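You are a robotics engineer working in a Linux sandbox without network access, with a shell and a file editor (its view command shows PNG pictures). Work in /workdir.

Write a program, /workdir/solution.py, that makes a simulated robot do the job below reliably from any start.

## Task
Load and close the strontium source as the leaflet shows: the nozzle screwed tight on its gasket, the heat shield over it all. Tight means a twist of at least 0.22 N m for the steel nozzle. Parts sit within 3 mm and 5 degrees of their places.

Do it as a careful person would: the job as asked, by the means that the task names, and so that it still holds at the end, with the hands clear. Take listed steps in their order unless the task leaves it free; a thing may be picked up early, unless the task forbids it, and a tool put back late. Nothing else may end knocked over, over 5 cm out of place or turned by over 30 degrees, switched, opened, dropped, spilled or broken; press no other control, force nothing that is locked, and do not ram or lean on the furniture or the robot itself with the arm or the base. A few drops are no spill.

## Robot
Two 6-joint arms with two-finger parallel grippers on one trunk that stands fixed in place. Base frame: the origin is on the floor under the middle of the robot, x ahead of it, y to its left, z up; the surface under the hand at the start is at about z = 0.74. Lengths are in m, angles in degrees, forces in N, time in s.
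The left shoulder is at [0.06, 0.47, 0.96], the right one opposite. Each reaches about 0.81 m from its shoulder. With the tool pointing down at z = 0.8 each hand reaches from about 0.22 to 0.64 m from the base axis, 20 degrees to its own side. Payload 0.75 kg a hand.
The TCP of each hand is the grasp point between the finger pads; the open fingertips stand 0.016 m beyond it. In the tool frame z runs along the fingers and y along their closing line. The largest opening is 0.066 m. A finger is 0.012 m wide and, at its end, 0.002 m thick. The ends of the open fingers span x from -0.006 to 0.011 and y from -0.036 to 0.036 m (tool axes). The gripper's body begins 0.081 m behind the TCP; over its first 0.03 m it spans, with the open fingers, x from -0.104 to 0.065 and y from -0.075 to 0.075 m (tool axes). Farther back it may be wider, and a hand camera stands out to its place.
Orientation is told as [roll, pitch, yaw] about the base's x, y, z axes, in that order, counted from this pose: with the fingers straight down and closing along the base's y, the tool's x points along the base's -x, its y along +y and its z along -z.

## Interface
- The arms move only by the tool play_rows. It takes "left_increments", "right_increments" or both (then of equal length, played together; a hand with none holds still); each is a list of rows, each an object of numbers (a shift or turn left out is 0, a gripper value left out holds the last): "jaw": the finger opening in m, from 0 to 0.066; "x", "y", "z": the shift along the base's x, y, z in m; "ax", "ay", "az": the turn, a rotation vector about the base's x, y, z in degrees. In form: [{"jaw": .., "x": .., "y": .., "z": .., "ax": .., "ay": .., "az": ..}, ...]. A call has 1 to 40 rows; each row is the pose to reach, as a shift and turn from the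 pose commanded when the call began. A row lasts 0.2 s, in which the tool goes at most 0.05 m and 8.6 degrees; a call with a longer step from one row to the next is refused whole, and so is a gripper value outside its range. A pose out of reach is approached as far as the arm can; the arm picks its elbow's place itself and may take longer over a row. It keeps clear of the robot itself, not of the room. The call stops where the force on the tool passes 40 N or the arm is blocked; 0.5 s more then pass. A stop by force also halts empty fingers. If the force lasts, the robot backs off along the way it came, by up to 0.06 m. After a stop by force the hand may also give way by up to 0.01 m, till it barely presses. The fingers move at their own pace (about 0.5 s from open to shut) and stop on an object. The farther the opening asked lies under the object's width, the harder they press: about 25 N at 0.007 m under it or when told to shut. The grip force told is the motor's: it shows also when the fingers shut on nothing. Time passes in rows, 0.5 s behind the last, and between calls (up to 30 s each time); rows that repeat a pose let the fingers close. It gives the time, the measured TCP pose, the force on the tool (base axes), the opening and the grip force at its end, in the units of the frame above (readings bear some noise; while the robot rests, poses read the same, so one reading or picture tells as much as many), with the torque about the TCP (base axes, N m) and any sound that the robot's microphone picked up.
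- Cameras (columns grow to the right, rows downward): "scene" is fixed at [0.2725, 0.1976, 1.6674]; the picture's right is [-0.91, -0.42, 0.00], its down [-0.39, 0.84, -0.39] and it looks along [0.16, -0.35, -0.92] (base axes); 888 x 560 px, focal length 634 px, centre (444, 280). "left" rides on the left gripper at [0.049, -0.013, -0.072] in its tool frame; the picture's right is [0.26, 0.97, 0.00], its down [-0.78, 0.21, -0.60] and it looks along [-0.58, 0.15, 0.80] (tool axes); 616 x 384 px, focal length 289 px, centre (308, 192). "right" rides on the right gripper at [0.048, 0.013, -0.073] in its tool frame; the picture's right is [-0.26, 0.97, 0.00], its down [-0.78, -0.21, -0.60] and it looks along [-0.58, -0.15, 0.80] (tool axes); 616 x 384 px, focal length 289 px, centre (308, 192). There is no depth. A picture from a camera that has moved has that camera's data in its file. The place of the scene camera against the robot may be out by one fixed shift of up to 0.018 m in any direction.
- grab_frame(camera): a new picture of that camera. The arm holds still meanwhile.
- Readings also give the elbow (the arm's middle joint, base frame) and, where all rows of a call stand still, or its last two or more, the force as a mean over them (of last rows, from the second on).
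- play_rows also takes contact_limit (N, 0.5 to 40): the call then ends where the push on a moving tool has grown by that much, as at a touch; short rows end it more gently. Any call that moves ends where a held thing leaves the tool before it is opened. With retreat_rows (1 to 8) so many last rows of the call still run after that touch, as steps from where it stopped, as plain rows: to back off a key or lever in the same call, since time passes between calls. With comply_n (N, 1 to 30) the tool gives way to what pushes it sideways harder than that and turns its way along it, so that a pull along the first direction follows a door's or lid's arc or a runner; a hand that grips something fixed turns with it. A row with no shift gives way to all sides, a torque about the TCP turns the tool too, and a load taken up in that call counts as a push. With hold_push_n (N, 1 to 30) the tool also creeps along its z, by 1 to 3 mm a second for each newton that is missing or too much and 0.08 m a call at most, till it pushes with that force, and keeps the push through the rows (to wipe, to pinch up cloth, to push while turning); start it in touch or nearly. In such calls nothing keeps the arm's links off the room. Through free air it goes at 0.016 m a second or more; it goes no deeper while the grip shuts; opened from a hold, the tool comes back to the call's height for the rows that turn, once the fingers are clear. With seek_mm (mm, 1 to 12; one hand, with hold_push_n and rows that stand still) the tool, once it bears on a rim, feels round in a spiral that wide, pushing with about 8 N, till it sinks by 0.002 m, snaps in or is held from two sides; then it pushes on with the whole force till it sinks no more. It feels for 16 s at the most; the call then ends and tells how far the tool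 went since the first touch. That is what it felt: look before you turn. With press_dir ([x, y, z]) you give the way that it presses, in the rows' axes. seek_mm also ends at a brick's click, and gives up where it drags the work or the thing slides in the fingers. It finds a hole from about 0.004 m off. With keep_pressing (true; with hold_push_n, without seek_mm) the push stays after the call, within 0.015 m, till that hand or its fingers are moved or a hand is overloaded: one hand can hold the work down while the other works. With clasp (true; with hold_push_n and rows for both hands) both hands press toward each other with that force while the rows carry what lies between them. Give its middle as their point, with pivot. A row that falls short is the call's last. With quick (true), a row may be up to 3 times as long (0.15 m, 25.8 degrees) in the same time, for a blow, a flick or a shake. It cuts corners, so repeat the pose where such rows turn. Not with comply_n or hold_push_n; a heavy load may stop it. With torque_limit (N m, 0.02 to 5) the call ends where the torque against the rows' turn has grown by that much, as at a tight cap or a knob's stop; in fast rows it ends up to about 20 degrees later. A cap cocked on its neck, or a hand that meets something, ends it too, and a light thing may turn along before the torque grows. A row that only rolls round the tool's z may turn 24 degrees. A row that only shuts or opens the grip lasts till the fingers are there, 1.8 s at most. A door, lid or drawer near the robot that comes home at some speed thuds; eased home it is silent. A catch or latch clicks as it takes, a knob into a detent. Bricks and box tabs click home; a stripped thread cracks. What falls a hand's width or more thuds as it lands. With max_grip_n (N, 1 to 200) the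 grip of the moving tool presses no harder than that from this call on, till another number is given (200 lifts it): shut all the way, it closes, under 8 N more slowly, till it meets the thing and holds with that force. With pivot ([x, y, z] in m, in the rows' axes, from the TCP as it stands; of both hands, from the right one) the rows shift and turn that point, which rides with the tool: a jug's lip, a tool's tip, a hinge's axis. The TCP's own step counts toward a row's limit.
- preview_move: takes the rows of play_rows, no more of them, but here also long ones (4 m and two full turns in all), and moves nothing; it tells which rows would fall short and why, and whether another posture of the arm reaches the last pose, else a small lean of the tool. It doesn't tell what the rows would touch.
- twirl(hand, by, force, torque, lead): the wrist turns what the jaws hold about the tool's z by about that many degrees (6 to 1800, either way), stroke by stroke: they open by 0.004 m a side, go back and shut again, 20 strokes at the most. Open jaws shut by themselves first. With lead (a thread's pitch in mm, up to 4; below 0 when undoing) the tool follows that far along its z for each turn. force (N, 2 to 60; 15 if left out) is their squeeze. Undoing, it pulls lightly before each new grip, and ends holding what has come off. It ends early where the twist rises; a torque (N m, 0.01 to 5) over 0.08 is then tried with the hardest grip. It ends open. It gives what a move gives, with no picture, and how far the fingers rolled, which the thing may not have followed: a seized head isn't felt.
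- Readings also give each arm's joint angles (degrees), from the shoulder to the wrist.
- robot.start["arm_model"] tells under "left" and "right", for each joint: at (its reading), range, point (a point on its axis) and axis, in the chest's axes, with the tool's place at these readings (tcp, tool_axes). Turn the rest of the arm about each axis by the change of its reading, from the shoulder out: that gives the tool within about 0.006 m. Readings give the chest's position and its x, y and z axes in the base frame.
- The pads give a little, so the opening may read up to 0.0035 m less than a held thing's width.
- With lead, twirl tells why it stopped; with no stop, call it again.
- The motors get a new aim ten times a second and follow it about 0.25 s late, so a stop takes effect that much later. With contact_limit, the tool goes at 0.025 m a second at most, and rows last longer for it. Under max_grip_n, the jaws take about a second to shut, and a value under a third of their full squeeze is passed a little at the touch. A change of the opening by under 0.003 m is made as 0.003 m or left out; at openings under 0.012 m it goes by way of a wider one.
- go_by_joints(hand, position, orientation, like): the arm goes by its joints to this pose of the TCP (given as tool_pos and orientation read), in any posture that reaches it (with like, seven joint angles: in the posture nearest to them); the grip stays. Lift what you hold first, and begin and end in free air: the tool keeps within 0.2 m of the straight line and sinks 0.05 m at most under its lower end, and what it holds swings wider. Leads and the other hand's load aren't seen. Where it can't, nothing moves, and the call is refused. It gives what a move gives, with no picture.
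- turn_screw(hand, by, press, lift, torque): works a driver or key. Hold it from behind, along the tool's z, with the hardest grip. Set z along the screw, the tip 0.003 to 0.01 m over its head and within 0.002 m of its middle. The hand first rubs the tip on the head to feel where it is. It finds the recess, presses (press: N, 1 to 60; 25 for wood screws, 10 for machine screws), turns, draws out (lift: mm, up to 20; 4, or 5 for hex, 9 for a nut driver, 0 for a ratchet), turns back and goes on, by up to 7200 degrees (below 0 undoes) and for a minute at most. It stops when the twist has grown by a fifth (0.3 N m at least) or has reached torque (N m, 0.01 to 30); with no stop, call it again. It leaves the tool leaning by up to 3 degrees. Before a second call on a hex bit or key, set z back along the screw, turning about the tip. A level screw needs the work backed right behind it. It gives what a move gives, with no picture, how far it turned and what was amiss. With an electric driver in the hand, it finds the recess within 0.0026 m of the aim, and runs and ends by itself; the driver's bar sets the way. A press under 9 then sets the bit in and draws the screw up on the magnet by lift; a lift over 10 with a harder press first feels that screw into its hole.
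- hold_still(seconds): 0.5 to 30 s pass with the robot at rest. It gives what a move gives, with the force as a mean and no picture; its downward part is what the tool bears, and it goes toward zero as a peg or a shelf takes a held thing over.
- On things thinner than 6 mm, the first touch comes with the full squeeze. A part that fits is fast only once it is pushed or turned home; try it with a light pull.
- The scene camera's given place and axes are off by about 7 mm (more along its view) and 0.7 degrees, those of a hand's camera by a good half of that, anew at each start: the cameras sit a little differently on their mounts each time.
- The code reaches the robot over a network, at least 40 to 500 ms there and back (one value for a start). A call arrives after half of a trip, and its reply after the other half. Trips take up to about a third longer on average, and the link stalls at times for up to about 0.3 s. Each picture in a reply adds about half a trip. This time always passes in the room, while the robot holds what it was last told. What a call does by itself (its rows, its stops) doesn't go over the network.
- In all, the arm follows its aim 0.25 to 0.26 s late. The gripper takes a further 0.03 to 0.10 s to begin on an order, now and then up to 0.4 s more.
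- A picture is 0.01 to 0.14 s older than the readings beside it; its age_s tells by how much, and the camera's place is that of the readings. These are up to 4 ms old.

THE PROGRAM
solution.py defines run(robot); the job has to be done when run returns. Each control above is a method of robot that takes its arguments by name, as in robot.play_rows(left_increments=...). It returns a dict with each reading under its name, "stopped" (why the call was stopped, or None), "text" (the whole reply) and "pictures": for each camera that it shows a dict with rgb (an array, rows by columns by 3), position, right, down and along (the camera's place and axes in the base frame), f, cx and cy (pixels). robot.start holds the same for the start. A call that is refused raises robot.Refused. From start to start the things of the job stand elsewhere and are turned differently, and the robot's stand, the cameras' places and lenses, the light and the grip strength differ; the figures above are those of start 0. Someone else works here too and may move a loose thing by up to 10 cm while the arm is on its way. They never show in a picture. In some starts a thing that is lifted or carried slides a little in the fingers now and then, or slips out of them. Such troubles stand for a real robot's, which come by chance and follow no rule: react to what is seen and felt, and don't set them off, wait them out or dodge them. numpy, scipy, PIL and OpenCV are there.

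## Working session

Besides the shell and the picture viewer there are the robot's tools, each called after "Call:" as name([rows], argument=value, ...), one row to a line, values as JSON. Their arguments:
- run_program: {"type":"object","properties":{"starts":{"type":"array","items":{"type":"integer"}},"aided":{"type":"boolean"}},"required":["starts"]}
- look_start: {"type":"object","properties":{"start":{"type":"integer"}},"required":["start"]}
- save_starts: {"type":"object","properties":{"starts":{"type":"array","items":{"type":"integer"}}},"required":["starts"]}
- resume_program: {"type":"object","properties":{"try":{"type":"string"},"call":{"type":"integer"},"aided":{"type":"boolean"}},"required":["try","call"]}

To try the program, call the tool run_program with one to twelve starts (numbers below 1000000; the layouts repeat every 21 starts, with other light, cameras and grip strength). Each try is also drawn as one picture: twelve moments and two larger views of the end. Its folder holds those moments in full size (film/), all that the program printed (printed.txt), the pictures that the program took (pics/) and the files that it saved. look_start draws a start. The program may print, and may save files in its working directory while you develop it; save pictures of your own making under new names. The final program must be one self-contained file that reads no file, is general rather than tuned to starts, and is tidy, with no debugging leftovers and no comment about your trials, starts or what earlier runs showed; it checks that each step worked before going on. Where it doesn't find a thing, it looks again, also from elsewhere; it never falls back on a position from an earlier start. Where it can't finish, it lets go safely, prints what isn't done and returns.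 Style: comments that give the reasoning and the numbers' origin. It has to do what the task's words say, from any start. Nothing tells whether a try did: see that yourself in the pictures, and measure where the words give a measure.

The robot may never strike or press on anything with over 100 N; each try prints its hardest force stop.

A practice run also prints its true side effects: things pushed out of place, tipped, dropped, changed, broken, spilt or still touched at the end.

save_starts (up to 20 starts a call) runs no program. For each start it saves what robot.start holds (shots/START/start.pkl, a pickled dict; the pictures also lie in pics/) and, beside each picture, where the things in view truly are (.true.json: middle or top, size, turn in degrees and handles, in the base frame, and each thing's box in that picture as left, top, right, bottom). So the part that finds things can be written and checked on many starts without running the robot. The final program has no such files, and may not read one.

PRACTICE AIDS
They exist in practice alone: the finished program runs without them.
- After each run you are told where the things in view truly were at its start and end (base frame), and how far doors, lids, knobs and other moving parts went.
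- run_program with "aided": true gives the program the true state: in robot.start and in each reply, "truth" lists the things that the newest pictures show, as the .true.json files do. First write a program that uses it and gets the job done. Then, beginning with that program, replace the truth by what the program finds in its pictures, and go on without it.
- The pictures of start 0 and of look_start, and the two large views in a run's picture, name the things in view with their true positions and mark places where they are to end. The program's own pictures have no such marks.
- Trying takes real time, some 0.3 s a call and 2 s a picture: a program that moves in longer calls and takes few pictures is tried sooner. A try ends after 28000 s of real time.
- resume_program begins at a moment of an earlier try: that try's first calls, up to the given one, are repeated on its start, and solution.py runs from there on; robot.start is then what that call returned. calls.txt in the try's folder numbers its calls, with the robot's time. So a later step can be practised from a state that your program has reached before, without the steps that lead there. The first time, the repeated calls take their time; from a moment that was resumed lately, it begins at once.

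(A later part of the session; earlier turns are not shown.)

```bash
cd /workdir && cat src/f_room.py
```

```text
# ---------------------------------------------------------------- planning

# Balls (x, y, z, radius in mm, margins included) that cover a finger, y counted from its inner face,
# and the rest of the hand: rail, both camera housings and the wrist.
FINGER_BALLS = np.array([(x, y, z, 1.2) for z, xs, ys in ((14.5, (0.3, 4.6, 9), (1,)), (8, (-2, 4, 10.5), (1.3, 4.2)))
                         for x in xs for y in ys]
                        + [(x, 5.5, 0, 4.5) for x in (-3, 3.5, 10)] + [(x, 9, -13, 8) for x in (-5, 2.5, 10)]
                        + [(-5, 14, -30, 13), (9, 14, -30, 13), (-9, 21, -52, 21), (13, 21, -52, 21)]) * MM
HAND_BALLS = np.array([(x, y, -97, 26) for x in (-14, 14) for y in (-56, -19, 19, 56)]
                      + [(52, y, -78, 22) for y in (-12, 12)] + [(-85, y, -106, 27) for y in (-8, 8)]
                      + [(-50, 0, -112, 26), (0, 0, -140, 42), (0, 0, -195, 42)]) * MM
# A posture drawn in toward the shoulder, whatever the waist and the rolls: the hand is 0.3 m over the table.
TUCKED = np.array([np.nan, -25, 112, np.nan, 85, np.nan]) * DEG
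PARKED = {name: frame([0.25, 0.5 * side, 1.08], tool_axes(0.15 * side, 0)) for name, side in SIDE.items()}
# From these poses, higher than anything on the table, the hands' cameras overlook the mat.
LOOKOUTS = {name: [frame([0.3, y * side, 1.03], tool_axes(-0.2 * side, 0)) for y in (0.25, 0.05)] for name, side in SIDE.items()}
# After a setback a view is taken from aside or more steeply, by these degrees, lest the same glare or cover spoil it.
OTHER_VIEWS = [(0, 0), (35, -12), (-35, 12), (-50, -12), (50, 12)]
# Boxes by their lowest and highest corners: the robot's own deck, and what is fixed round the source's foot.
DECK = np.array([[(-999, -999, 0), (180, 999, 845)]]) * MM
FIXTURES = np.array([[(-63, -63, -99), (63, 63, 9)],                 # its base plate
                     [(-999, 325, -99), (999, 999, 110)],            # the higher table on the left
                     [(-999, -999, -99), (999, -362, 18)],           # the next job's leads and plugs
                     [(52, -999, -99), (999, -362, 105)]]) * MM      # and its chassis, with the handles


def off_boxes(points, boxes):
    return norm(np.maximum(boxes[:, 0] - points[:, None], points[:, None] - boxes[:, 1]).clip(0)).min(1)


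def parked(arm):
    return near(arm.pose, arm.home, 0.05, 20 * DEG)


def moved_balls(pose, balls):
    return np.c_[carry(pose, balls[:, :3]), balls[:, 3]]


def arm_balls(arm, joints, width, loaded=False):
    """Balls in the base frame that cover an arm and, if loaded, what it holds."""
    tool = arm.pose_at(joints)
    fingers = FINGER_BALLS + [0, width / 2, 0, 0]
    load = [moved_balls(arm.hold, arm.part.balls())] if loaded and arm.part else []
    hand = np.vstack([fingers, fingers * [1, -1, 1, 1], HAND_BALLS] + load)
    elbow, wrist = elbow_of(arm.name, joints + arm.zero), carry(tool, -HAND * UP)
    forearm = np.c_[np.linspace(elbow, wrist, 6)[:-1], np.full(5, 0.045)]
    return np.vstack([moved_balls(tool, hand), forearm])


def behind_balls(balls, points, eye):
    sight, offset = unit(eye - points), balls[:, :3] - points[:, None]
    along = np.maximum((offset * sight[:, None]).sum(-1), 0)
    return ((offset ** 2).sum(-1) - along ** 2 < balls[:, 3] ** 2).any(1)


def home_for(arm, eye):
    """Where an arm waits: ahead of its shoulder, or swung in over the deck if it would hide the mat from this eye."""
    joints = arm.joints_for(PARKED[arm.name])
    upper_arm = np.c_[np.linspace(SHOULDER[arm.name], elbow_of(arm.name, joints), 6), np.full(6, 0.07)]
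    mat = grid(0.25, 0.04) * [0.85, 1.7, 0] + [0.48, 0.04, TABLE]
    if behind_balls(np.vstack([arm_balls(arm, joints, OPEN) + [0, 0, 0, 0.01], upper_arm]), mat, eye).mean() > 0.15:
        joints[0] -= 100 * DEG * SIDE[arm.name]
    return arm.pose_at(joints)


def behind_fingers(tool, width, points, eye):
    """A line of sight passes through a convex piece if it enters all its faces' planes before it leaves any."""
    hidden = np.zeros(len(points), bool)
    for planes, side in itertools.product(FINGER_PLANES, (-1, 1)):
        start, end = ((carry(invert(tool), places) * [1, side, 1] - [0, width / 2, 0]) @ planes[:, :3].T + planes[:, 3]
                      for places in (points, eye))
        crossing = start / (start - end + 1e-12)
        hidden |= np.where(start > end, crossing, 0).max(1).clip(0) < np.where(start > end, 1, crossing).min(1).clip(None, 1)
    return hidden


def behind_part(part, pose, points, eye):
    return part.hides(carry(invert(pose), points), carry(invert(pose), eye))


def behind_posts(posts, points, eye):
    return np.any([behind(points, eye, radius, TABLE - 0.01, top, (x, y)) for x, y, radius, top in posts], axis=0)


class Room:
    """What the arms must keep off, and ways round it."""

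    def __init__(self, arms, parts):
        self.arms, self.parts = arms, parts
        self.source = self.leaflet = None
        self.retries = 0                         # the setbacks with the present part; each changes views and grasps
        self.stands = {}                         # the posts of the slug's block and of the gasket's peg, by part

    def other(self, arm):
        return next(one for one in self.arms if one is not arm)

    def source_posts(self):
        """Upright cylinders (x, y, radius, top): flange, body and neck."""
        x, y, top = self.source[:3, 3]
        return [[x, y, FLANGE_RADIUS, top - BODY_HEIGHT + 2 * MM], [x, y, BODY_RADIUS, top], [x, y, NECK_RADIUS, top + NECK_HEIGHT]]

    def posts(self, but=None):
        posts = self.source_posts() + [[x, y, 5.5 * MM, TABLE + 13 * MM] for x, y, _ in carry(self.source, SCREWS)]
        posts += [post for stand in self.stands.values() for post in stand]
        resting = [part for part in self.parts if part.pose is not None and part is not but]
        return np.array(posts + [post for part in resting for post in part.posts()])

    def on_mat(self, places, margin):
        """Which places lie that far within this job's part of the mat, between the table's edges and the tape."""
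        x, y, _ = np.moveaxis(places - self.source[:3, 3], -1, 0)
        return np.min([x + 0.21, 0.21 - x, y + 0.3, 0.3 - y], axis=0) > margin

    def over_leaflet(self, points):
        x, y, z = np.moveaxis(carry(invert(self.leaflet), points), -1, 0)
        slope = (np.abs(x) * LEAFLET[2] + z * LEAFLET[0] - LEAFLET[0] * LEAFLET[2]) / np.hypot(LEAFLET[0], LEAFLET[2])
        return np.max([slope, np.abs(y) - LEAFLET[1], z - LEAFLET[2]], axis=0)

    def behind_leaflet(self, points, eye):
        return (self.over_leaflet(points + unit(eye - points) * np.arange(0, 0.4, 0.02)[:, None, None]) < 0.005).any(0)

    def screened(self, view, but):
        """The view, knowing what all things but one (a part, or None for the source) hide in it."""
        view = copy.copy(view)
        poses = {part: part.pose for part in self.parts} | {arm.part: arm.pose @ arm.hold for arm in self.arms if arm.part}
        view.screens = [partial(behind_part, part, pose) for part, pose in poses.items() if part is not but and pose is not None]
        for arm in (arm for arm in self.arms if arm is not view.arm):
            view.screens += [partial(behind_balls, arm_balls(arm, arm.joints, arm.width)[2 * len(FINGER_BALLS):]),
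                             partial(behind_fingers, arm.pose, arm.width)]
        if but is not None:
            view.screens.append(partial(behind_posts, self.source_posts() + self.stands.get(but, [])))
        return view

    def checker(self, arm=None, but=None, coming=()):
        """A function that tells by how much balls clear the things but one. For an arm's balls it minds the
        other arm too, where it is and at the tool poses that it is coming to."""
        posts, other = self.posts(but), self.other(arm)
        others = np.vstack([arm_balls(other, joints, other.width, loaded=True)
                            for joints in [other.joints] + [other.joints_for(tool) for tool in coming]])
        on_table = invert(shifted(self.source, (TABLE - self.source[2, 3]) * UP))

        def clearance(balls):
            place, radius = balls[:, :3], balls[:, 3]
            beside, over = norm(place[:, None, :2] - posts[:, :2]) - posts[:, 2], place[:, 2:] - posts[:, 3]
            free = [np.where((beside > 0) & (over > 0), np.hypot(beside, over), np.maximum(beside, over)).min(1),
                    off_boxes(place, DECK), off_boxes(carry(on_table, place), FIXTURES),
                    place[:, 2] - TABLE + 5 * MM * (radius < 5 * MM),    # the fingertips may touch the mat
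                    self.over_leaflet(place) - 0.008]
            if arm:
                free.append((norm(place[:, None] - others[:, :3]) - others[:, 3]).min(1) - 0.012)
            return (np.min(free, axis=0) - radius).min()

        return clearance

    def route(self, arm, goal):
        """Joint readings, a row each, from here to a posture; None if there is no free way.

        The way is the shortest through a few postures: both ends drawn back, raised or tucked in.
        """
        clearance = self.checker(arm)
        postures = [arm.joints, goal]
        for joints, far_end in zip(postures[:2], postures[::-1]):
            tool = arm.pose_at(joints)
            postures += [arm.joints_for(shifted(backed(tool, back), rise * UP))
                         for back, rise in itertools.product((0, 0.05, 0.12), (0, 0.07, 0.15)) if back or rise]
            postures += [joints + share * np.nan_to_num(TUCKED - joints) for share in (0.3, 0.6, 1)]
            postures.append(np.r_[joints[0], np.where(np.isnan(TUCKED), far_end, TUCKED)[1:]])
        postures[2:] = [joints for joints in postures[2:] if ease(joints) > 0]

        def free(joints):
            return clearance(arm_balls(arm, joints, max(arm.width, arm.jaw), loaded=True))

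        def rows(start, end):
            span = max(np.abs(end - start).max() / (6 * DEG), norm(arm.pose_at(start)[:3, 3] - arm.pose_at(end)[:3, 3]) / 0.03)
            return int(span) + 1

        def lack(joints):
            # Fast moves stray by a centimetre or so; near its ends a way need be no freer than they are.
            wanted = [at_end + 0.15 * norm(arm.pose_at(joints)[:3, 3] - place) - 2 * MM for place, at_end in ends]
            return max(min([0.02] + wanted) - free(joints), 0)

        ends = [(arm.pose_at(joints)[:3, 3], free(joints)) for joints in postures[:2]]
        lengths, lacks = np.array([[rows(a, b) + 2.0 for a in postures] for b in postures]), {}
        while True:
            # Only the legs of the way that is shortest so far are checked; a tight one then counts as longer.
            before, corners = dijkstra(lengths, indices=1, return_predecessors=True)[1], [0]
            while corners[-1] != 1:
                corners.append(before[corners[-1]])
            legs = list(zip(corners, corners[1:]))
            if all(leg in lacks for leg in legs):
                break
            for a, b in set(legs) - set(lacks):
                lacks[a, b] = lacks[b, a] = max(map(lack, np.linspace(postures[a], postures[b], 2 * rows(postures[a], postures[b]) + 1)))
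                lengths[a, b] = lengths[b, a] = lengths[a, b] + 4000 * lacks[a, b]
        LOG('      route', arm.name, corners, 'lack %.1f' % (max(lacks[leg] for leg in legs) / MM))
        if max(lacks[leg] for leg in legs) > 0.012:
            return None
        # Each leg's first row repeats the corner, so that the trailing arm does not cut it.
        return [joints for a, b in legs for joints in np.linspace(postures[a], postures[b], rows(postures[a], postures[b]) + 1)][1:]

    def travel(self, arm, pose, jaw=None):
        path = self.route(arm, arm.joints_for(pose))
        if path is None:
            raise Trouble("there is no free way for the %s arm" % arm.name)
        # A short last row brings the arm gently to rest.
        arm.follow(path[:-1] + [0.2 * ([arm.joints] + path)[-2] + 0.8 * path[-1], path[-1]], jaw, rest=2)

    def park(self, *arms):
        """Out of the scene camera's and the other arm's way."""
        if len(arms) > 1 and not parked(arms[0]) and not self.route(arms[0], arms[0].joints_for(arms[0].home)):
            arms = arms[::-1]                    # the second one has to make way first
        for arm in arms:
            if not parked(arm):
                self.travel(arm, arm.home)
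            if arm.adrift:
                arm.pin_aim()

    def visit(self, arm, target, azimuth, lean, distance, tilt=0.0, jaw=OPEN, coming=()):
        """Go to a free pose, as like the wished one as may be, whose camera sees the target over the fingertips.
        Tells whether there is one."""
        clearance, options, blocked = self.checker(arm, coming=coming), [], []
        sight = arm.mount[:3, :3] @ unit(np.array([0, -0.4, 1.0]))
        aside, steeper = np.array(OTHER_VIEWS[self.retries % len(OTHER_VIEWS)]) * DEG
        for swing, more, farther in itertools.product(np.arange(-75, 76, 15) * DEG, np.arange(-40, 61, 10) * DEG, np.arange(0, 0.16, 0.025)):
            axes = tool_axes(azimuth + swing, lean + more) @ about_x(tilt)
            pose = frame(target - axes @ (arm.mount[:3, 3] + sight * (distance + farther)), axes)
            joints = arm.joints_for(pose)
            # With the forearm rolled over, its play tips the other way and spoils the calibration.
            rolled = max(abs(joints[3]) - 70 * DEG, 0) / 2
            options.append(((swing - aside) ** 2 + (more + steeper) ** 2 + (8 * farther) ** 2 + rolled ** 2, pose, joints))
        for cost, pose, joints in sorted(options, key=lambda option: option[0]):
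            if ease(joints) < 0 or any(np.abs(joints - tried).max() < 20 * DEG for tried in blocked) or len(blocked) > 3:
                continue
            ray = np.linspace(target, carry(pose, arm.mount[:3, 3]), 12)[3:]
            if clearance(arm_balls(arm, joints, OPEN)) > 0.012 and self.checker(arm)(np.c_[ray, np.zeros(9)]) > 0:
                if self.route(arm, joints):
                    LOG('      visit', arm.name, 'cost %.2f dist %.3f lean %d' % (cost, norm(ray[-1] - target), 180 - tilt_of(pose) / DEG), (joints / DEG).round())
                    self.travel(arm, pose, jaw)
                    return True
                blocked.append(joints)
        return False
```

```bash
cd /workdir && cat src/h_job.py | sed -n 1,290p
```

```text
# --------------------------------------------------------------------- job

# Views of the source for each arm's calibration: swing from the line to its shoulder, lean and sideways tilt
# (degrees), distance (m) and finger opening (m). They differ enough to tell the joints' offsets apart.
CALIBRATION_VIEWS = [(0, 10, 0, 0.24, OPEN), (35, 15, 6, 0.2, 0.04), (-35, 15, -6, 0.2, OPEN),
                     (-15, 35, 6, 0.18, 0.04), (20, 30, -6, 0.16, OPEN), (0, 5, 0, 0.16, OPEN)]
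# Where a part is aimed, beside the measured mouth of its seat, at the first try and at the later ones.
SEARCH = np.array([(0, 0, 0), (0, 0, 0), (0.6, 0, 0), (-0.3, 0.5, 0), (-0.3, -0.5, 0)]) * MM
# The nozzle's lower end over the body's top when it stands loose on its thread, and when it is screwed home.
NOZZLE_LOOSE, NOZZLE_HOME = 10.8 * MM, 6.5 * MM
# The task asks for 0.22 N m. The reading is good to about 0.05 N m, so half as much again is aimed at;
# if the fingers slip before that, the lower figure will do.
TWIST_WANTED, TWIST_ENOUGH = 0.34, 0.27


class Job:
    def __init__(self, robot):
        self.robot = robot
        self.arms = [Arm(robot, name) for name in SIDE]
        self.parts = make_parts()
        *self.heaters, self.crucible, self.slug, self.gasket, self.nozzle, self.shield = self.parts
        self.room = Room(self.arms, self.parts)
        self.scene_error = np.zeros(3)           # from where the scene camera puts things to where they are
        self.anchors = {}                        # for each arm, its last posture at the source and its error there
        self.seated = []
        self.twists = []                         # all readings of the twist on the nozzle
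        self.tight = False

    # ---- finding things

    def overviews(self):
        """Pictures of the whole mat: three by the scene camera, then some by each hand from high up."""
        for _ in range(3):
            self.room.park(*self.arms)
            yield View(self.robot.grab_frame(camera="scene")["pictures"]["scene"]).moved(frame(self.scene_error))
        for arm in self.arms:
            for lookout in LOOKOUTS[arm.name]:
                self.room.park(*self.arms)
                arm.glide(PARKED[arm.name], lookout)
                view = arm.look()
                arm.glide(PARKED[arm.name], arm.home)
                yield view

    def begin(self):
        """Find source, leaflet and parts, and calibrate the arms."""
        room = self.room
        for arm in self.arms:
            arm.home = home_for(arm, np.array(self.robot.start["pictures"]["scene"]["position"]))
            arm.glide(PARKED[arm.name], arm.home)    # the hands start high over the table, and this leads up and back
        for view in self.overviews():
            room.source, score = source_from_above(view)
            LOG('source', room.source[:3, 3], 'score %.2f' % score)
            if score > 0.55:
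                break
        else:
            raise Trouble("the source is not to be seen")
        scene, from_above = next(self.overviews()) if view.arm else view, room.source[:3, 3]
        room.leaflet = find_leaflet(scene, room.source)[1]
        self.survey(scene)
        self.calibrate()
        if view is scene:
            self.scene_error = (room.source[:3, 3] - from_above) * [1, 1, 0]
        room.leaflet = shifted(room.leaflet, self.scene_error)
        for part in self.parts:
            part.pose = None
        LOG('scene error', self.scene_error / MM)

    def search(self, view, part):
        """Matches (score, pose), best first, of a loose part anywhere on this job's mat."""
        room, centre = self.room, np.r_[self.room.source[:2, 3], TABLE]
        view, others = room.screened(view, part), [one for one in self.parts if one is not part and one.pose is not None]

        def allowed(places):
            return room.on_mat(places, -0.04) & (norm((places - centre)[:, :2]) > FLANGE_RADIUS) \
                & view.shows(places) & ~room.behind_leaflet(places, view.eye)

        # In its block the slug is hard to tell from above, so there the block is looked for.
        matches = [match for height, lying in part.rests if height != SLUG_HOLE[2]
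                   for match in find_part(view, part, centre + height * UP, 0.45, lying, allowed)
                   if all(norm(part.middle(match[1]) - one.middle(one.pose)) > 0.9 * (part.radius + one.radius) for one in others)]
        score, block = find_block(view, part, centre, 0.45, allowed) if part is self.slug else (0, None)
        if score > 0.15:
            room.stands[part] = [[*carry(block, [x, 0, 0])[:2], 24 * MM, TABLE + 22 * MM] for x in np.linspace(-60, 60, 6) * MM]
            matches.append((score, block @ frame(SLUG_HOLE)))
        return sorted(matches, key=lambda match: -match[0])

    def survey(self, view):
        """Bring the loose parts' places up to date from an overview, beginning with those easiest to tell."""
        grain = view.grain(1.0)
        loose = [part for part in (self.shield, self.gasket, *self.heaters, self.slug, self.crucible, self.nozzle)
                 if part not in self.seated]
        for part in loose:
            if part.pose is not None and not view.arm and best_match(view, part, [part.pose], 0.01, grain)[0] < 0.6 * part.score:
                part.pose = None
        for part in (part for part in loose if part.pose is None):
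            matches = [pose for score, pose in self.search(view, part) if score > 0.15
                       and all(norm(part.middle(pose) - place) > 0.02 for place in part.not_at)]
            if matches:
                self.note(part, matches[0])
                part.score = best_match(view, part, [part.pose], 0.01, grain)[0]
                LOG('   survey', part.name, (part.pose[:3, 3] / MM).round(), 'tilt %d score %.2f' % (tilt_of(part.pose) / DEG, part.score))

    def note(self, part, pose):
        part.pose = pose
        if part is self.gasket and pose[2, 3] > TABLE + PEG_SHOULDER / 2:
            PEG.pose = frame([*pose[:2, 3], TABLE])
            self.room.stands[part] = PEG.posts()

    def calibrate(self):
        room = self.room
        calibration = Calibration(self.arms, room.source)
        for arm in self.arms:
            good, located = 0, False
            for swing, lean, tilt, distance, jaw in CALIBRATION_VIEWS * 2:
                target = room.source[:3, 3]
                try:
                    if not room.visit(arm, target, outward(arm, target) + swing * DEG, lean * DEG, distance, tilt * DEG, jaw):
                        continue
                    views = [arm.look()]
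                    if not located:
                        for opening in (0.04, 0.014):
                            arm.set_jaw(opening)
                            views.append(arm.look())
                        arm.mount = find_mount(views)
                except Trouble as trouble:
                    print(trouble)
                    continue
                for view in views:
                    view.refresh()
                    fingers = fit_fingers(view)
                    LOG(arm.name, 'fingers %.2f' % fingers.share, (gap(view.tool, fingers.pose)[:3] / MM).round(2))
                    if fingers.share > 0.6:
                        located = True
                        calibration.add(view, fingers, fingers=True)
                        calibration.solve()
                view = views[0]
                view.refresh()
                fit = fit_shape([view], source_shape, calibration.source, [5 * MM] * 3 + [2 * DEG] * 3, (8, 6, 4, 3, 2, 2))
                if fit.share < 0.7:
                    fit = first_source_fit(view, calibration.source)
                if fit.share < 0.6 and not good:     # an overview by an uncalibrated hand can be off by a hand's width
                    fit = first_source_fit(view, source_from_above(view)[0])
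                LOG(arm.name, 'source %.2f' % fit.share, (gap(calibration.source, fit.pose) / ([MM] * 3 + [DEG] * 3)).round(2))
                if fit.share > 0.6:
                    good += 1
                    calibration.add(view, fit)
                    calibration.solve()
                    room.source = calibration.source
                if good >= len(CALIBRATION_VIEWS) and located:
                    break
            if good < 4 or not located:
                raise Trouble("the %s camera cannot be calibrated on the source" % arm.name)
            room.park(arm)
        LOG('cal', room.source[:3, 3], [(arm.zero / DEG).round(2) for arm in self.arms])

    def anchored(self, view, part, needed=False):
        """A hand camera's view for measuring a part at the source, which it is lined up with.

        What is left after the calibration is mostly under a millimetre, but up to 4 mm in unusual postures.
        """
        source, arm = self.room.source, view.arm
        joints, motion = self.anchors.get(arm, (np.inf, None))
        kept = np.abs(view.joints - joints).max() < 0.3 * DEG
        motion = motion if kept else np.eye(4)
        bare = self.room.screened(view.moved(motion), None)
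        for scale, reaches, enough in ((1, (4, 3, 2, 2), 0.68), (4, (8, 6, 4, 3, 2, 2), 0.5)):
            spread = spread_about(source, frame(view.eye), np.repeat([0.7 * MM, 0.25 * DEG], 3) * scale)
            fit = fit_shape([bare], source_shape, source, spread, reaches)
            LOG('      anchor', view.arm.name, 'kept' * int(kept), 'share %.2f n %d' % (fit.share, fit.count), (gap(source, fit.pose) / ([MM] * 3 + [DEG] * 3)).round(2))
            if fit.share > enough and fit.count > 40:
                motion, kept = source @ invert(fit.pose) @ motion, True
                self.anchors[arm] = (view.joints, motion)
                break
        if needed and not kept:
            raise Trouble("the %s camera cannot make out the source" % arm.name)
        return self.room.screened(view.moved(motion), part)

    # ---- taking a part

    def sight(self, arm, part, views, reach):
        """Look at a resting part once more and fit it in all these views. Tells whether it is there."""
        views.append(self.room.screened(arm.look(), part))
        score, fit = fit_resting(views[-1:], part, part.middle(part.pose), reach)
        KEEP('sight', views[-1], (part.name, fit.pose))
        LOG('   sight', part.name, 'score %.2f share %.2f' % (score, fit.share), (gap(part.pose, fit.pose)[:3] / MM).round(1))
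        if norm(part.middle(fit.pose) - part.middle(part.pose)) > 6 * MM:
            del views[:-1]                       # it has been moved since the earlier views
        if len(views) > 1 and score > 0.3:       # glare may spoil one view, so their joint score counts too
            joint, fit = fit_resting(views, part, part.middle(fit.pose), 4 * MM)
            score = max(score, joint)
            LOG('     both score %.2f share %.2f' % (joint, fit.share), (fit.place / MM).round(1))
        if score < part.least_score:
            return False
        LOG('     truth', TRUE(part, fit.pose, self.room.source))
        self.note(part, fit.pose)
        return True

    def approach(self, part, seat):
        """Look at a part from the side, and then along the way in. Gives (part, arm, tool pose, hold) for
        taking it, or for taking another part that is in the way; None if either is not there."""
        room, views, middle = self.room, [], part.middle(part.pose)
        grasp = plan_grasp(room, part, seat)
        arm = grasp[0] if grasp else min(self.arms, key=lambda arm: norm(middle - SHOULDER[arm.name]))
        facing = bearing(np.cross(grasp[1][:3, 1], UP)) if grasp else 0
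        azimuths, lean = facing + np.array([-115, -65, 65, 115]) * DEG, 15 * DEG
        if part is self.crucible and tilt_of(part.pose) > 45 * DEG:      # one of its ends has to be seen
            azimuths, lean = bearing(part.pose[:3, 2]) + np.array([-160, -20, 20, 160]) * DEG, 35 * DEG
        azimuth = min(azimuths, key=lambda azimuth: abs(wrap(azimuth - outward(arm, middle))))
        if not (room.visit(arm, middle, azimuth, lean, 0.15 + 2 * part.radius) and self.sight(arm, part, views, 0.03)):
            return part.dismiss()
        # Slug and gasket stay on their stands, which are not to be moved.
        others = [one for one in self.parts if one.pose is not None and one not in (part, self.slug, self.gasket, *self.seated)]
        other = seat and in_the_way(room, part, seat, others)
        if other:
            LOG('   in the way', other.name)
            return self.approach(other, None)
        for _ in range(3):
            before, grasp = part.pose, plan_grasp(room, part, seat)
            if not grasp:
                print("no hand can take the %s where it seems to be" % part.name)
                return part.dismiss()
            arm, tool, hold = grasp
            room.park(room.other(arm))
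            room.travel(arm, backed(tool), jaw=OPEN)
            if not self.sight(arm, part, views, 0.02):
                part.pose = None
                return None
            if norm(part.middle(before) - part.middle(part.pose)) < 5 * MM and before[:3, 2] @ part.pose[:3, 2] > 0.98:
                # The same grasp on the part as it was last measured.
                swing = turn(np.cross(before[:3, 2], part.pose[:3, 2]))
                return part, arm, frame(part.pose[:3, 3], swing) @ frame(-before[:3, 3]) @ tool, hold
        raise Trouble("the %s does not keep its place" % part.name)

    def pick_up(self, part, arm, tool, hold):
        """From the backed-off pose of a grasp, take the part and lift it."""
        arm.move([backed(tool, 0.025)], 0.008, jaw=part.width(hold) + TAKING_ROOM)
        for _ in range(3):
            arm.move([tool], 0.004, rest=2)
            LOG('   at grasp', (tool[:3, :3].T @ gap(tool, arm.pose)[:3] / MM).round(1), (gap(tool, arm.pose)[3:] / DEG).round(1))
            if near(arm.pose, tool, 2.5 * MM, 2 * DEG):
                break
        part.handle()
        if not near(arm.pose, tool, 5 * MM, 4 * DEG):
            part.pose = None
            raise Trouble("the fingers do not get round the %s" % part.name)
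        arm.grip(part.grip_force)
        LOG('   gripped', arm.width, arm.squeeze)
        if not arm.grips(part.width(hold)):
            part.pose = None
            raise Trouble("the fingers have missed the %s" % part.name)
        arm.part, arm.hold, part.pose, gripped = part, hold, None, arm.width
        arm.move([shifted(arm.pose, 0.02 * UP)], 0.004, free=False, rest=0)
        # A sound grip keeps its width. A round part that is held short of its widest gets squeezed out.
        if 1.5 * MM < gripped - arm.width < gripped / 4:
            arm.move([shifted(tool, 3 * MM * UP)], 0.006, free=False)
            self.let_go(arm)
            part.pose = None
            raise Trouble("the %s was slipping from the fingers" % part.name)
        arm.move([shifted(arm.pose, (BACK_OFF - 0.02) * UP)], 0.008)

    def fetch(self, part, seat):
        """Find a loose part and pick it up, or first another one that is in its way."""
        for view in self.overviews():
            self.survey(view)
            if part.pose is not None:
                grasp = self.approach(part, seat)
                if grasp:
                    return self.pick_up(*grasp)
                self.room.retries += 1
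        part.not_at = []
        raise Trouble("the %s is not to be found" % part.name)

    # ---- seating a part

    def measure(self, arm):
        """Where the held part is, seen by its own hand's camera and by the other hand's from the side."""
        part = arm.part
        if not arm.grips(part.grip_width):
            raise Trouble("the %s has left the fingers" % part.name)
        views = [self.anchored(self.room.other(arm).look(), part, needed=True), self.anchored(arm.look(), part)]
        # A part seldom slides or swings far, so the fit of a wider search has to be clearly better.
        score, fit = fit_held(views, part, arm.hold, 2.5 * MM, 6 * DEG)
        for swing, wanted, margin in ((24 * DEG, 1, 0.03), (75 * DEG, 0.45, 0.08)):
            if score < wanted:
                wide = fit_held(views, part, arm.hold, 10 * MM, swing)
                score, fit = wide if wide[0] > score + margin else (score, fit)
        for view in views:
            KEEP('held', view, (part.name, fit.pose))
```

```bash
cd /workdir && cat src/h_job.py | sed -n 291,562p
```

```text
        LOG('   held score %.2f share %.2f n %d' % (score, fit.share, fit.count), 'moved', (arm.pose[:3, :3].T @ gap(arm.pose @ arm.hold, fit.pose)[:3] / MM).round(2),
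            (arm.pose[:3, :3].T @ gap(arm.pose @ arm.hold, fit.pose)[3:] / DEG).round(1), 'force', arm.force)
        LOG('     truth', TRUE(part, fit.pose, self.room.source))
        if score < 0.33:
            raise Trouble("the %s cannot be made out in the fingers" % part.name)
        arm.hold = invert(arm.pose) @ fit.pose
        return fit.pose

    def observe(self, arm, seat, tool):
        """Bring the other hand's camera to where it sees the seat from the side, clear of the tool's way."""
        observer, target = self.room.other(arm), seat.at(seat.gate)
        straight, facing = outward(observer, target), bearing(np.cross(tool[:3, 1], UP))
        swing = min(wrap(facing + np.array([-90, 90]) * DEG - straight), key=abs)
        self.room.visit(observer, target, straight + np.clip(swing, -25 * DEG, 25 * DEG), 40 * DEG,
                        0.15 + 1.5 * arm.part.radius, coming=[tool, backed(tool)])

    def present(self, arm, seat):
        """Hold the part over its seat and measure it there. Gives the height at which it is to be let go."""
        for _ in range(3):
            planned = arm.hold
            tool = plan_seating(self.room, arm, arm.part, planned, seat)[1]
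            if tool is None:
                break
            release = (tool @ planned)[2, 3]
            self.room.travel(arm, shifted(tool, (seat.clear + 0.025 - release) * UP))
            self.observe(arm, seat, tool)
            self.measure(arm)
            if alike(arm.hold, planned):
                return release
        raise Trouble("the %s cannot be seated as it is held" % arm.part.name)

    def insert(self, arm, seat):
        def upright(height):
            """The tool's pose that holds the part upright over its seat."""
            return frame(seat.at(height), righted(arm.pose @ arm.hold)[:3, :3]) @ invert(arm.hold)

        release, planned = self.present(arm, seat), arm.hold
        arm.move([upright(seat.clear + 0.015), upright(seat.gate + 8 * MM)], 3 * MM, rest=2)
        for search in SEARCH:
            pose = self.measure(arm)
            if not alike(arm.hold, planned):
                raise Trouble("the %s has shifted in the fingers" % arm.part.name)
            if tilt_of(pose) > 1.5 * DEG or norm(pose[:3, 3] - seat.at(seat.gate + 7 * MM)) > 4 * MM:
                arm.move([upright(seat.gate + 14 * MM), upright(seat.gate + 8 * MM)], 2 * MM, rest=2)
                self.measure(arm)
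            arm.thread(arm.hold[:3, 3], seat.at(seat.gate) + search, 3.5 * MM)
            pose = self.measure(arm)
            off, depth = norm(pose[:2, 3] - seat.place[:2]), seat.gate - pose[2, 3]
            LOG('   off', ((pose[:2, 3] - seat.place[:2]) / MM).round(2), 'depth %.1f tilt %.1f' % (depth / MM, tilt_of(pose) / DEG))
            # A part that has caught on the rim swings in the fingers, so its middle may sink all the same.
            if depth > 2 * MM and off < 5 * MM and tilt_of(pose) < 12 * DEG:
                break
            arm.move([shifted(arm.pose, (depth + 9 * MM) * UP)], 3 * MM, free=False)
        else:
            raise Trouble("the %s does not go in" % arm.part.name)
        for height in np.linspace(pose[2, 3], release, int(max(pose[2, 3] - release + 0.011, 0) / 0.012) + 1)[1:]:
            arm.move([upright(height)], 2.5 * MM, free=False, rest=2)
            LOG('   down', (((arm.pose @ arm.hold)[:3, 3] - seat.at(height)) / MM).round(1), 'left %.1f' % ((height - seat.place[2]) / MM), arm.force)
            if (arm.pose @ arm.hold)[2, 3] > height + 8 * MM:
                break                            # the hand wedges it in the bore; let go, it slides home
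        self.let_go(arm)

    def let_go(self, arm):
        part = arm.part
        arm.relax()
        part.pose, arm.part = arm.pose @ arm.hold, None
        arm.set_jaw(part.width(arm.hold) + LEAVING_ROOM)
        arm.move([backed(arm.pose)], 0.006, free=False)

    def put_down(self, arm):
        """Put the held part on the mat, to take it afresh."""
        self.room.park(self.room.other(arm))
        tool = plan_resting(self.room, arm, self.seat_of(arm.part))
        LOG('   put down', (tool @ arm.hold)[:3, 3], 'tilt %d' % (tilt_of(tool @ arm.hold) / DEG))
        self.room.travel(arm, shifted(tool, BACK_OFF * UP))
        arm.move([shifted(tool, 0.012 * UP)], 0.006)
        with suppress(Trouble):                  # a stop here only means that the part has met the mat early
            arm.move([shifted(tool, -1 * MM * UP)], 0.003, free=False, rest=2)
        part = arm.part
        self.let_go(arm)
        self.room.park(arm)
        part.pose = None                         # it may topple or roll, so it is looked for anew

    def inspect(self, part, seat):
        """The pose of a part that sits or sticks in its seat, seen by both hands' cameras; None if it is not there."""
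        target = seat.at(max(seat.gate, seat.place[2] + part.length / 2))
        for arm in filter(parked, self.arms):
            self.room.visit(arm, target, outward(arm, target), 35 * DEG, 0.15 + 1.5 * part.radius)
        views = [self.anchored(arm.look(), part) for arm in self.arms]
        for view in views:
            KEEP('seated', view, (part.name, seat.pose))
        for low, high in ((-0.5 * MM, 1.5 * MM), (3 * MM, seat.gate - seat.place[2] + 3 * MM)):
            score, fit = fit_seated(views, part, seat, low, high)
            LOG('   inspect score %.2f share %.2f' % (score, fit.share), ((fit.place - seat.place) / MM).round(1), 'tilt %.1f' % (tilt_of(fit.pose) / DEG))
            LOG('     truth', TRUE(part, fit.pose, self.room.source))
            if score > 0.35:                     # a part gets 0.49 or more, an empty seat 0.26 at the most
                return fit.pose
        return None

    def seat_of(self, part):
        """The depths were measured on seated parts."""
        source = self.room.source
        top, neck = source[2, 3], source[2, 3] + NECK_HEIGHT
        clear = max([neck] + [one.pose[2, 3] + one.length for one in self.seated if one is not part])
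        if part in self.heaters:
            return Seat(frame(carry(source, HOLES[self.heaters.index(part)] - 32 * MM * UP)), top, clear)
        crucible = top - 20 * MM
        rim = crucible + self.crucible.length
        height, gate = {self.crucible: (crucible, neck), self.slug: (crucible + 3.5 * MM, rim), self.gasket: (neck, rim),
                        self.nozzle: (top + NOZZLE_LOOSE, neck + self.gasket.length), self.shield: (top - BODY_HEIGHT, top)}[part]
        return Seat(frame([*source[:2, 3], height]), gate, clear)

    def raise_load(self, arm, seat):
        """Draw a held part straight up, if it is in its seat or low over it."""
        place = (arm.pose @ arm.hold)[:3, 3]
        if norm(place[:2] - seat.place[:2]) < 0.02 and place[2] < seat.clear + 0.01:
            arm.move([shifted(arm.pose, (seat.clear + 0.02 - place[2]) * UP)], 0.004, free=False)

    def take_out(self, part, seat):
        """Take up a part that sticks in its seat."""
        grasp = plan_grasp(self.room, part, seat)
        if not grasp:
            raise Trouble("no hand can take the %s out" % part.name)
        arm, tool, _ = grasp
        self.room.park(self.room.other(arm))
        self.room.travel(arm, backed(tool))
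        self.pick_up(part, *grasp)
        self.raise_load(arm, seat)

    def recover(self, seat):
        """After a trouble: find out whether the part is still held, get clear and park the empty hands."""
        for arm in self.arms:
            with suppress(Trouble):
                if arm.part:
                    arm.grip(arm.part.grip_force)
                    arm.part = arm.part if arm.grips(arm.part.width(arm.hold)) else None
                if arm.part:
                    self.raise_load(arm, seat)
                else:
                    arm.set_jaw(arm.jaw or arm.width + TAKING_ROOM)
                    if arm.pose[2, 3] < seat.clear + 0.02:
                        arm.move([backed(arm.pose)], 0.006, free=False)
                if arm.adrift or not arm.part:
                    self.room.park(arm)
        self.room.retries += 1

    def install(self, part, maybe_in=False):
        """Fetch a part, put it in and check it; after a trouble, go on from the state that things are in."""
        LOG('==', part.name)
        seat, misses, troubles = self.seat_of(part), 0, 0
        self.room.retries = 0
        for _ in range(24):
            KEEP('state', None, SNAP(self))
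            arm = next((arm for arm in self.arms if arm.part), None)
            try:
                if arm is None and not maybe_in:
                    self.fetch(part, seat)
                elif arm is None:
                    part.pose, maybe_in = self.inspect(part, seat), False
                    if part.pose is not None and abs(part.pose[2, 3] - seat.place[2]) < 2.8 * MM and tilt_of(part.pose) < 5 * DEG:
                        part.pose = seat.pose
                        return self.seated.append(part)
                    if part.pose is not None:
                        print("the %s is not home and is taken out again" % part.name)
                        self.take_out(part, seat)
                # A part that keeps missing its seat is taken afresh; not the gasket, which is hard to get off the mat.
                elif arm.part is part and (misses < 3 or part is self.gasket) \
                        and plan_seating(self.room, arm, part, arm.hold, seat)[1] is not None:
                    maybe_in, misses = True, misses + 1
                    self.insert(arm, seat)
                else:
                    maybe_in, misses = False, 0
                    self.put_down(arm)
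            except Trouble as trouble:
                print(trouble)
                LOG('TROUBLE', trouble)
                maybe_in, troubles = part.handled, troubles + 1
                self.recover(seat)
                if troubles > 7:
                    break
        raise Trouble("the %s could not be put in" % part.name)

    # ---- tightening the nozzle

    def stroke(self, arm, start):
        """One turning stroke from the tool's start pose. Gives the highest twist that the nozzle has borne."""
        nozzle, axis = self.nozzle, self.nozzle.pose[:3, 3]
        facing, turned, peak = outward(arm, axis) + STROKE / 2, 0, 0
        if not near(arm.pose, start, 0.03, 20 * DEG):
            self.room.travel(arm, backed(start), jaw=nozzle.grip_width + TAKING_ROOM)
        for _ in range(2):
            if not near(arm.pose, start, 4 * MM, 4 * DEG):
                arm.move([start], 0.004, rest=2)
                arm.relax()
        arm.follow([swivelled(arm, axis, facing)], free=False)
        arm.grip(FULL_GRIP)
        LOG('   grip', arm.width, arm.squeeze, arm.force, (gap(start, arm.pose) / ([MM] * 3 + [DEG] * 3)).round(1), 'truth', TRUE(nozzle, nozzle.pose, None))
        if not arm.grips(nozzle.grip_width):
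            raise Trouble("the fingers have missed the nozzle")
        arm.bear_down()                          # or the hand would lift a nozzle whose thread has not yet caught
        twist = 0
        while turned < STROKE and peak < TWIST_WANTED:
            # On the gasket the twist grows by 0.04 N m a degree, so short steps follow its first rise.
            turned += (1.5 if twist > 0.1 else 7.5) * DEG
            arm.follow([swivelled(arm, axis, facing - turned)], free=False, rest=0)
            self.twists.append(-arm.torque @ arm.pose[:3, 2])
            # Most readings are those of the free-running thread: they tell the wrist's own friction.
            before, twist = twist, self.twists[-1] - np.clip(np.median(self.twists), 0.04, 0.12)
            peak = max(peak, (before + twist) / 2)
            LOG('        turned %.1f twist %.2f' % (turned / DEG, self.twists[-1]), arm.width, arm.force, (gap(start, arm.pose)[:3] / MM).round(1))
        LOG('   stroke %.0f peak %.2f base %.2f' % (turned / DEG, peak, np.median(self.twists)), 'truth', TRUE(nozzle, nozzle.pose, None))
        arm.relax()
        arm.set_jaw(nozzle.grip_width + TAKING_ROOM)
        arm.follow([swivelled(arm, axis, facing - angle) for angle in np.linspace(turned, 0, 8)], free=False)
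        return peak

    def tighten(self):
        """Screw the nozzle down until it bears the twist at a fresh grip too, and is seen to be home."""
        room, nozzle, seat = self.room, self.nozzle, self.seat_of(self.nozzle)
        home = Seat(frame(seat.at(room.source[2, 3] + NOZZLE_HOME)), seat.gate, seat.clear)
        room.park(*self.arms)
        KEEP('state', None, SNAP(self))
        # At this height the pads lie well on the nozzle's flats, and the fingertips clear the heaters by 15 mm.
        arm, start = plan_turning(room, home.place + 26 * MM * UP)
        LOG('== tighten', arm.name, 'lean %.0f' % (180 - tilt_of(start) / DEG))
        peaks = [0, 0]
        # The thread takes about twelve strokes.
        for _ in range(24):
            try:
                peaks.append(self.stroke(arm, start))
                if min(peaks[-2:]) > TWIST_WANTED or min(peaks[-3:]) > TWIST_ENOUGH:
                    arm.move([backed(arm.pose)], 0.006, free=False)
                    pose = self.inspect(nozzle, home)
                    if pose is None or pose[2, 3] > home.place[2] + 1.5 * MM:
                        raise Trouble("the nozzle binds before it is home")
                    nozzle.pose, self.tight = home.pose, True
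                    return
            except Trouble as trouble:
                print(trouble)
                LOG('TROUBLE', trouble)
                empty = arm.width < nozzle.grip_width / 2
                self.recover(seat)
                if empty and self.inspect(nozzle, home) is None:
                    return print("the nozzle has come off")
                room.park(room.other(arm))
        raise Trouble("the nozzle could not be screwed tight")

    def seal(self):
        """Put on gasket and nozzle, and tighten. A nozzle that comes off may take the gasket with it."""
        for attempt in range(3):
            self.install(self.gasket, maybe_in=attempt > 0)
            self.install(self.nozzle)
            self.tighten()
            if self.tight:
                return
            for part in (self.gasket, self.nozzle):
                self.seated.remove(part)
                part.pose = None
        raise Trouble("the nozzle does not stay on")

    def leave(self):
        """Put down what is still held, get the hands clear, and tell what is not done."""
        for arm in sorted(self.arms, key=lambda arm: arm.part is None):
            for self.room.retries in range(6):
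                with suppress(Trouble):
                    if arm.part:
                        self.raise_load(arm, self.seat_of(arm.part))
                        self.put_down(arm)
                    self.room.park(arm)
        undone = ["the %s is not in" % part.name for part in self.parts if part not in self.seated]
        undone += [] if self.tight else ["the nozzle is not tight"]
        print("Not done: %s." % ", ".join(undone) if undone else "The source is loaded and closed.")
```

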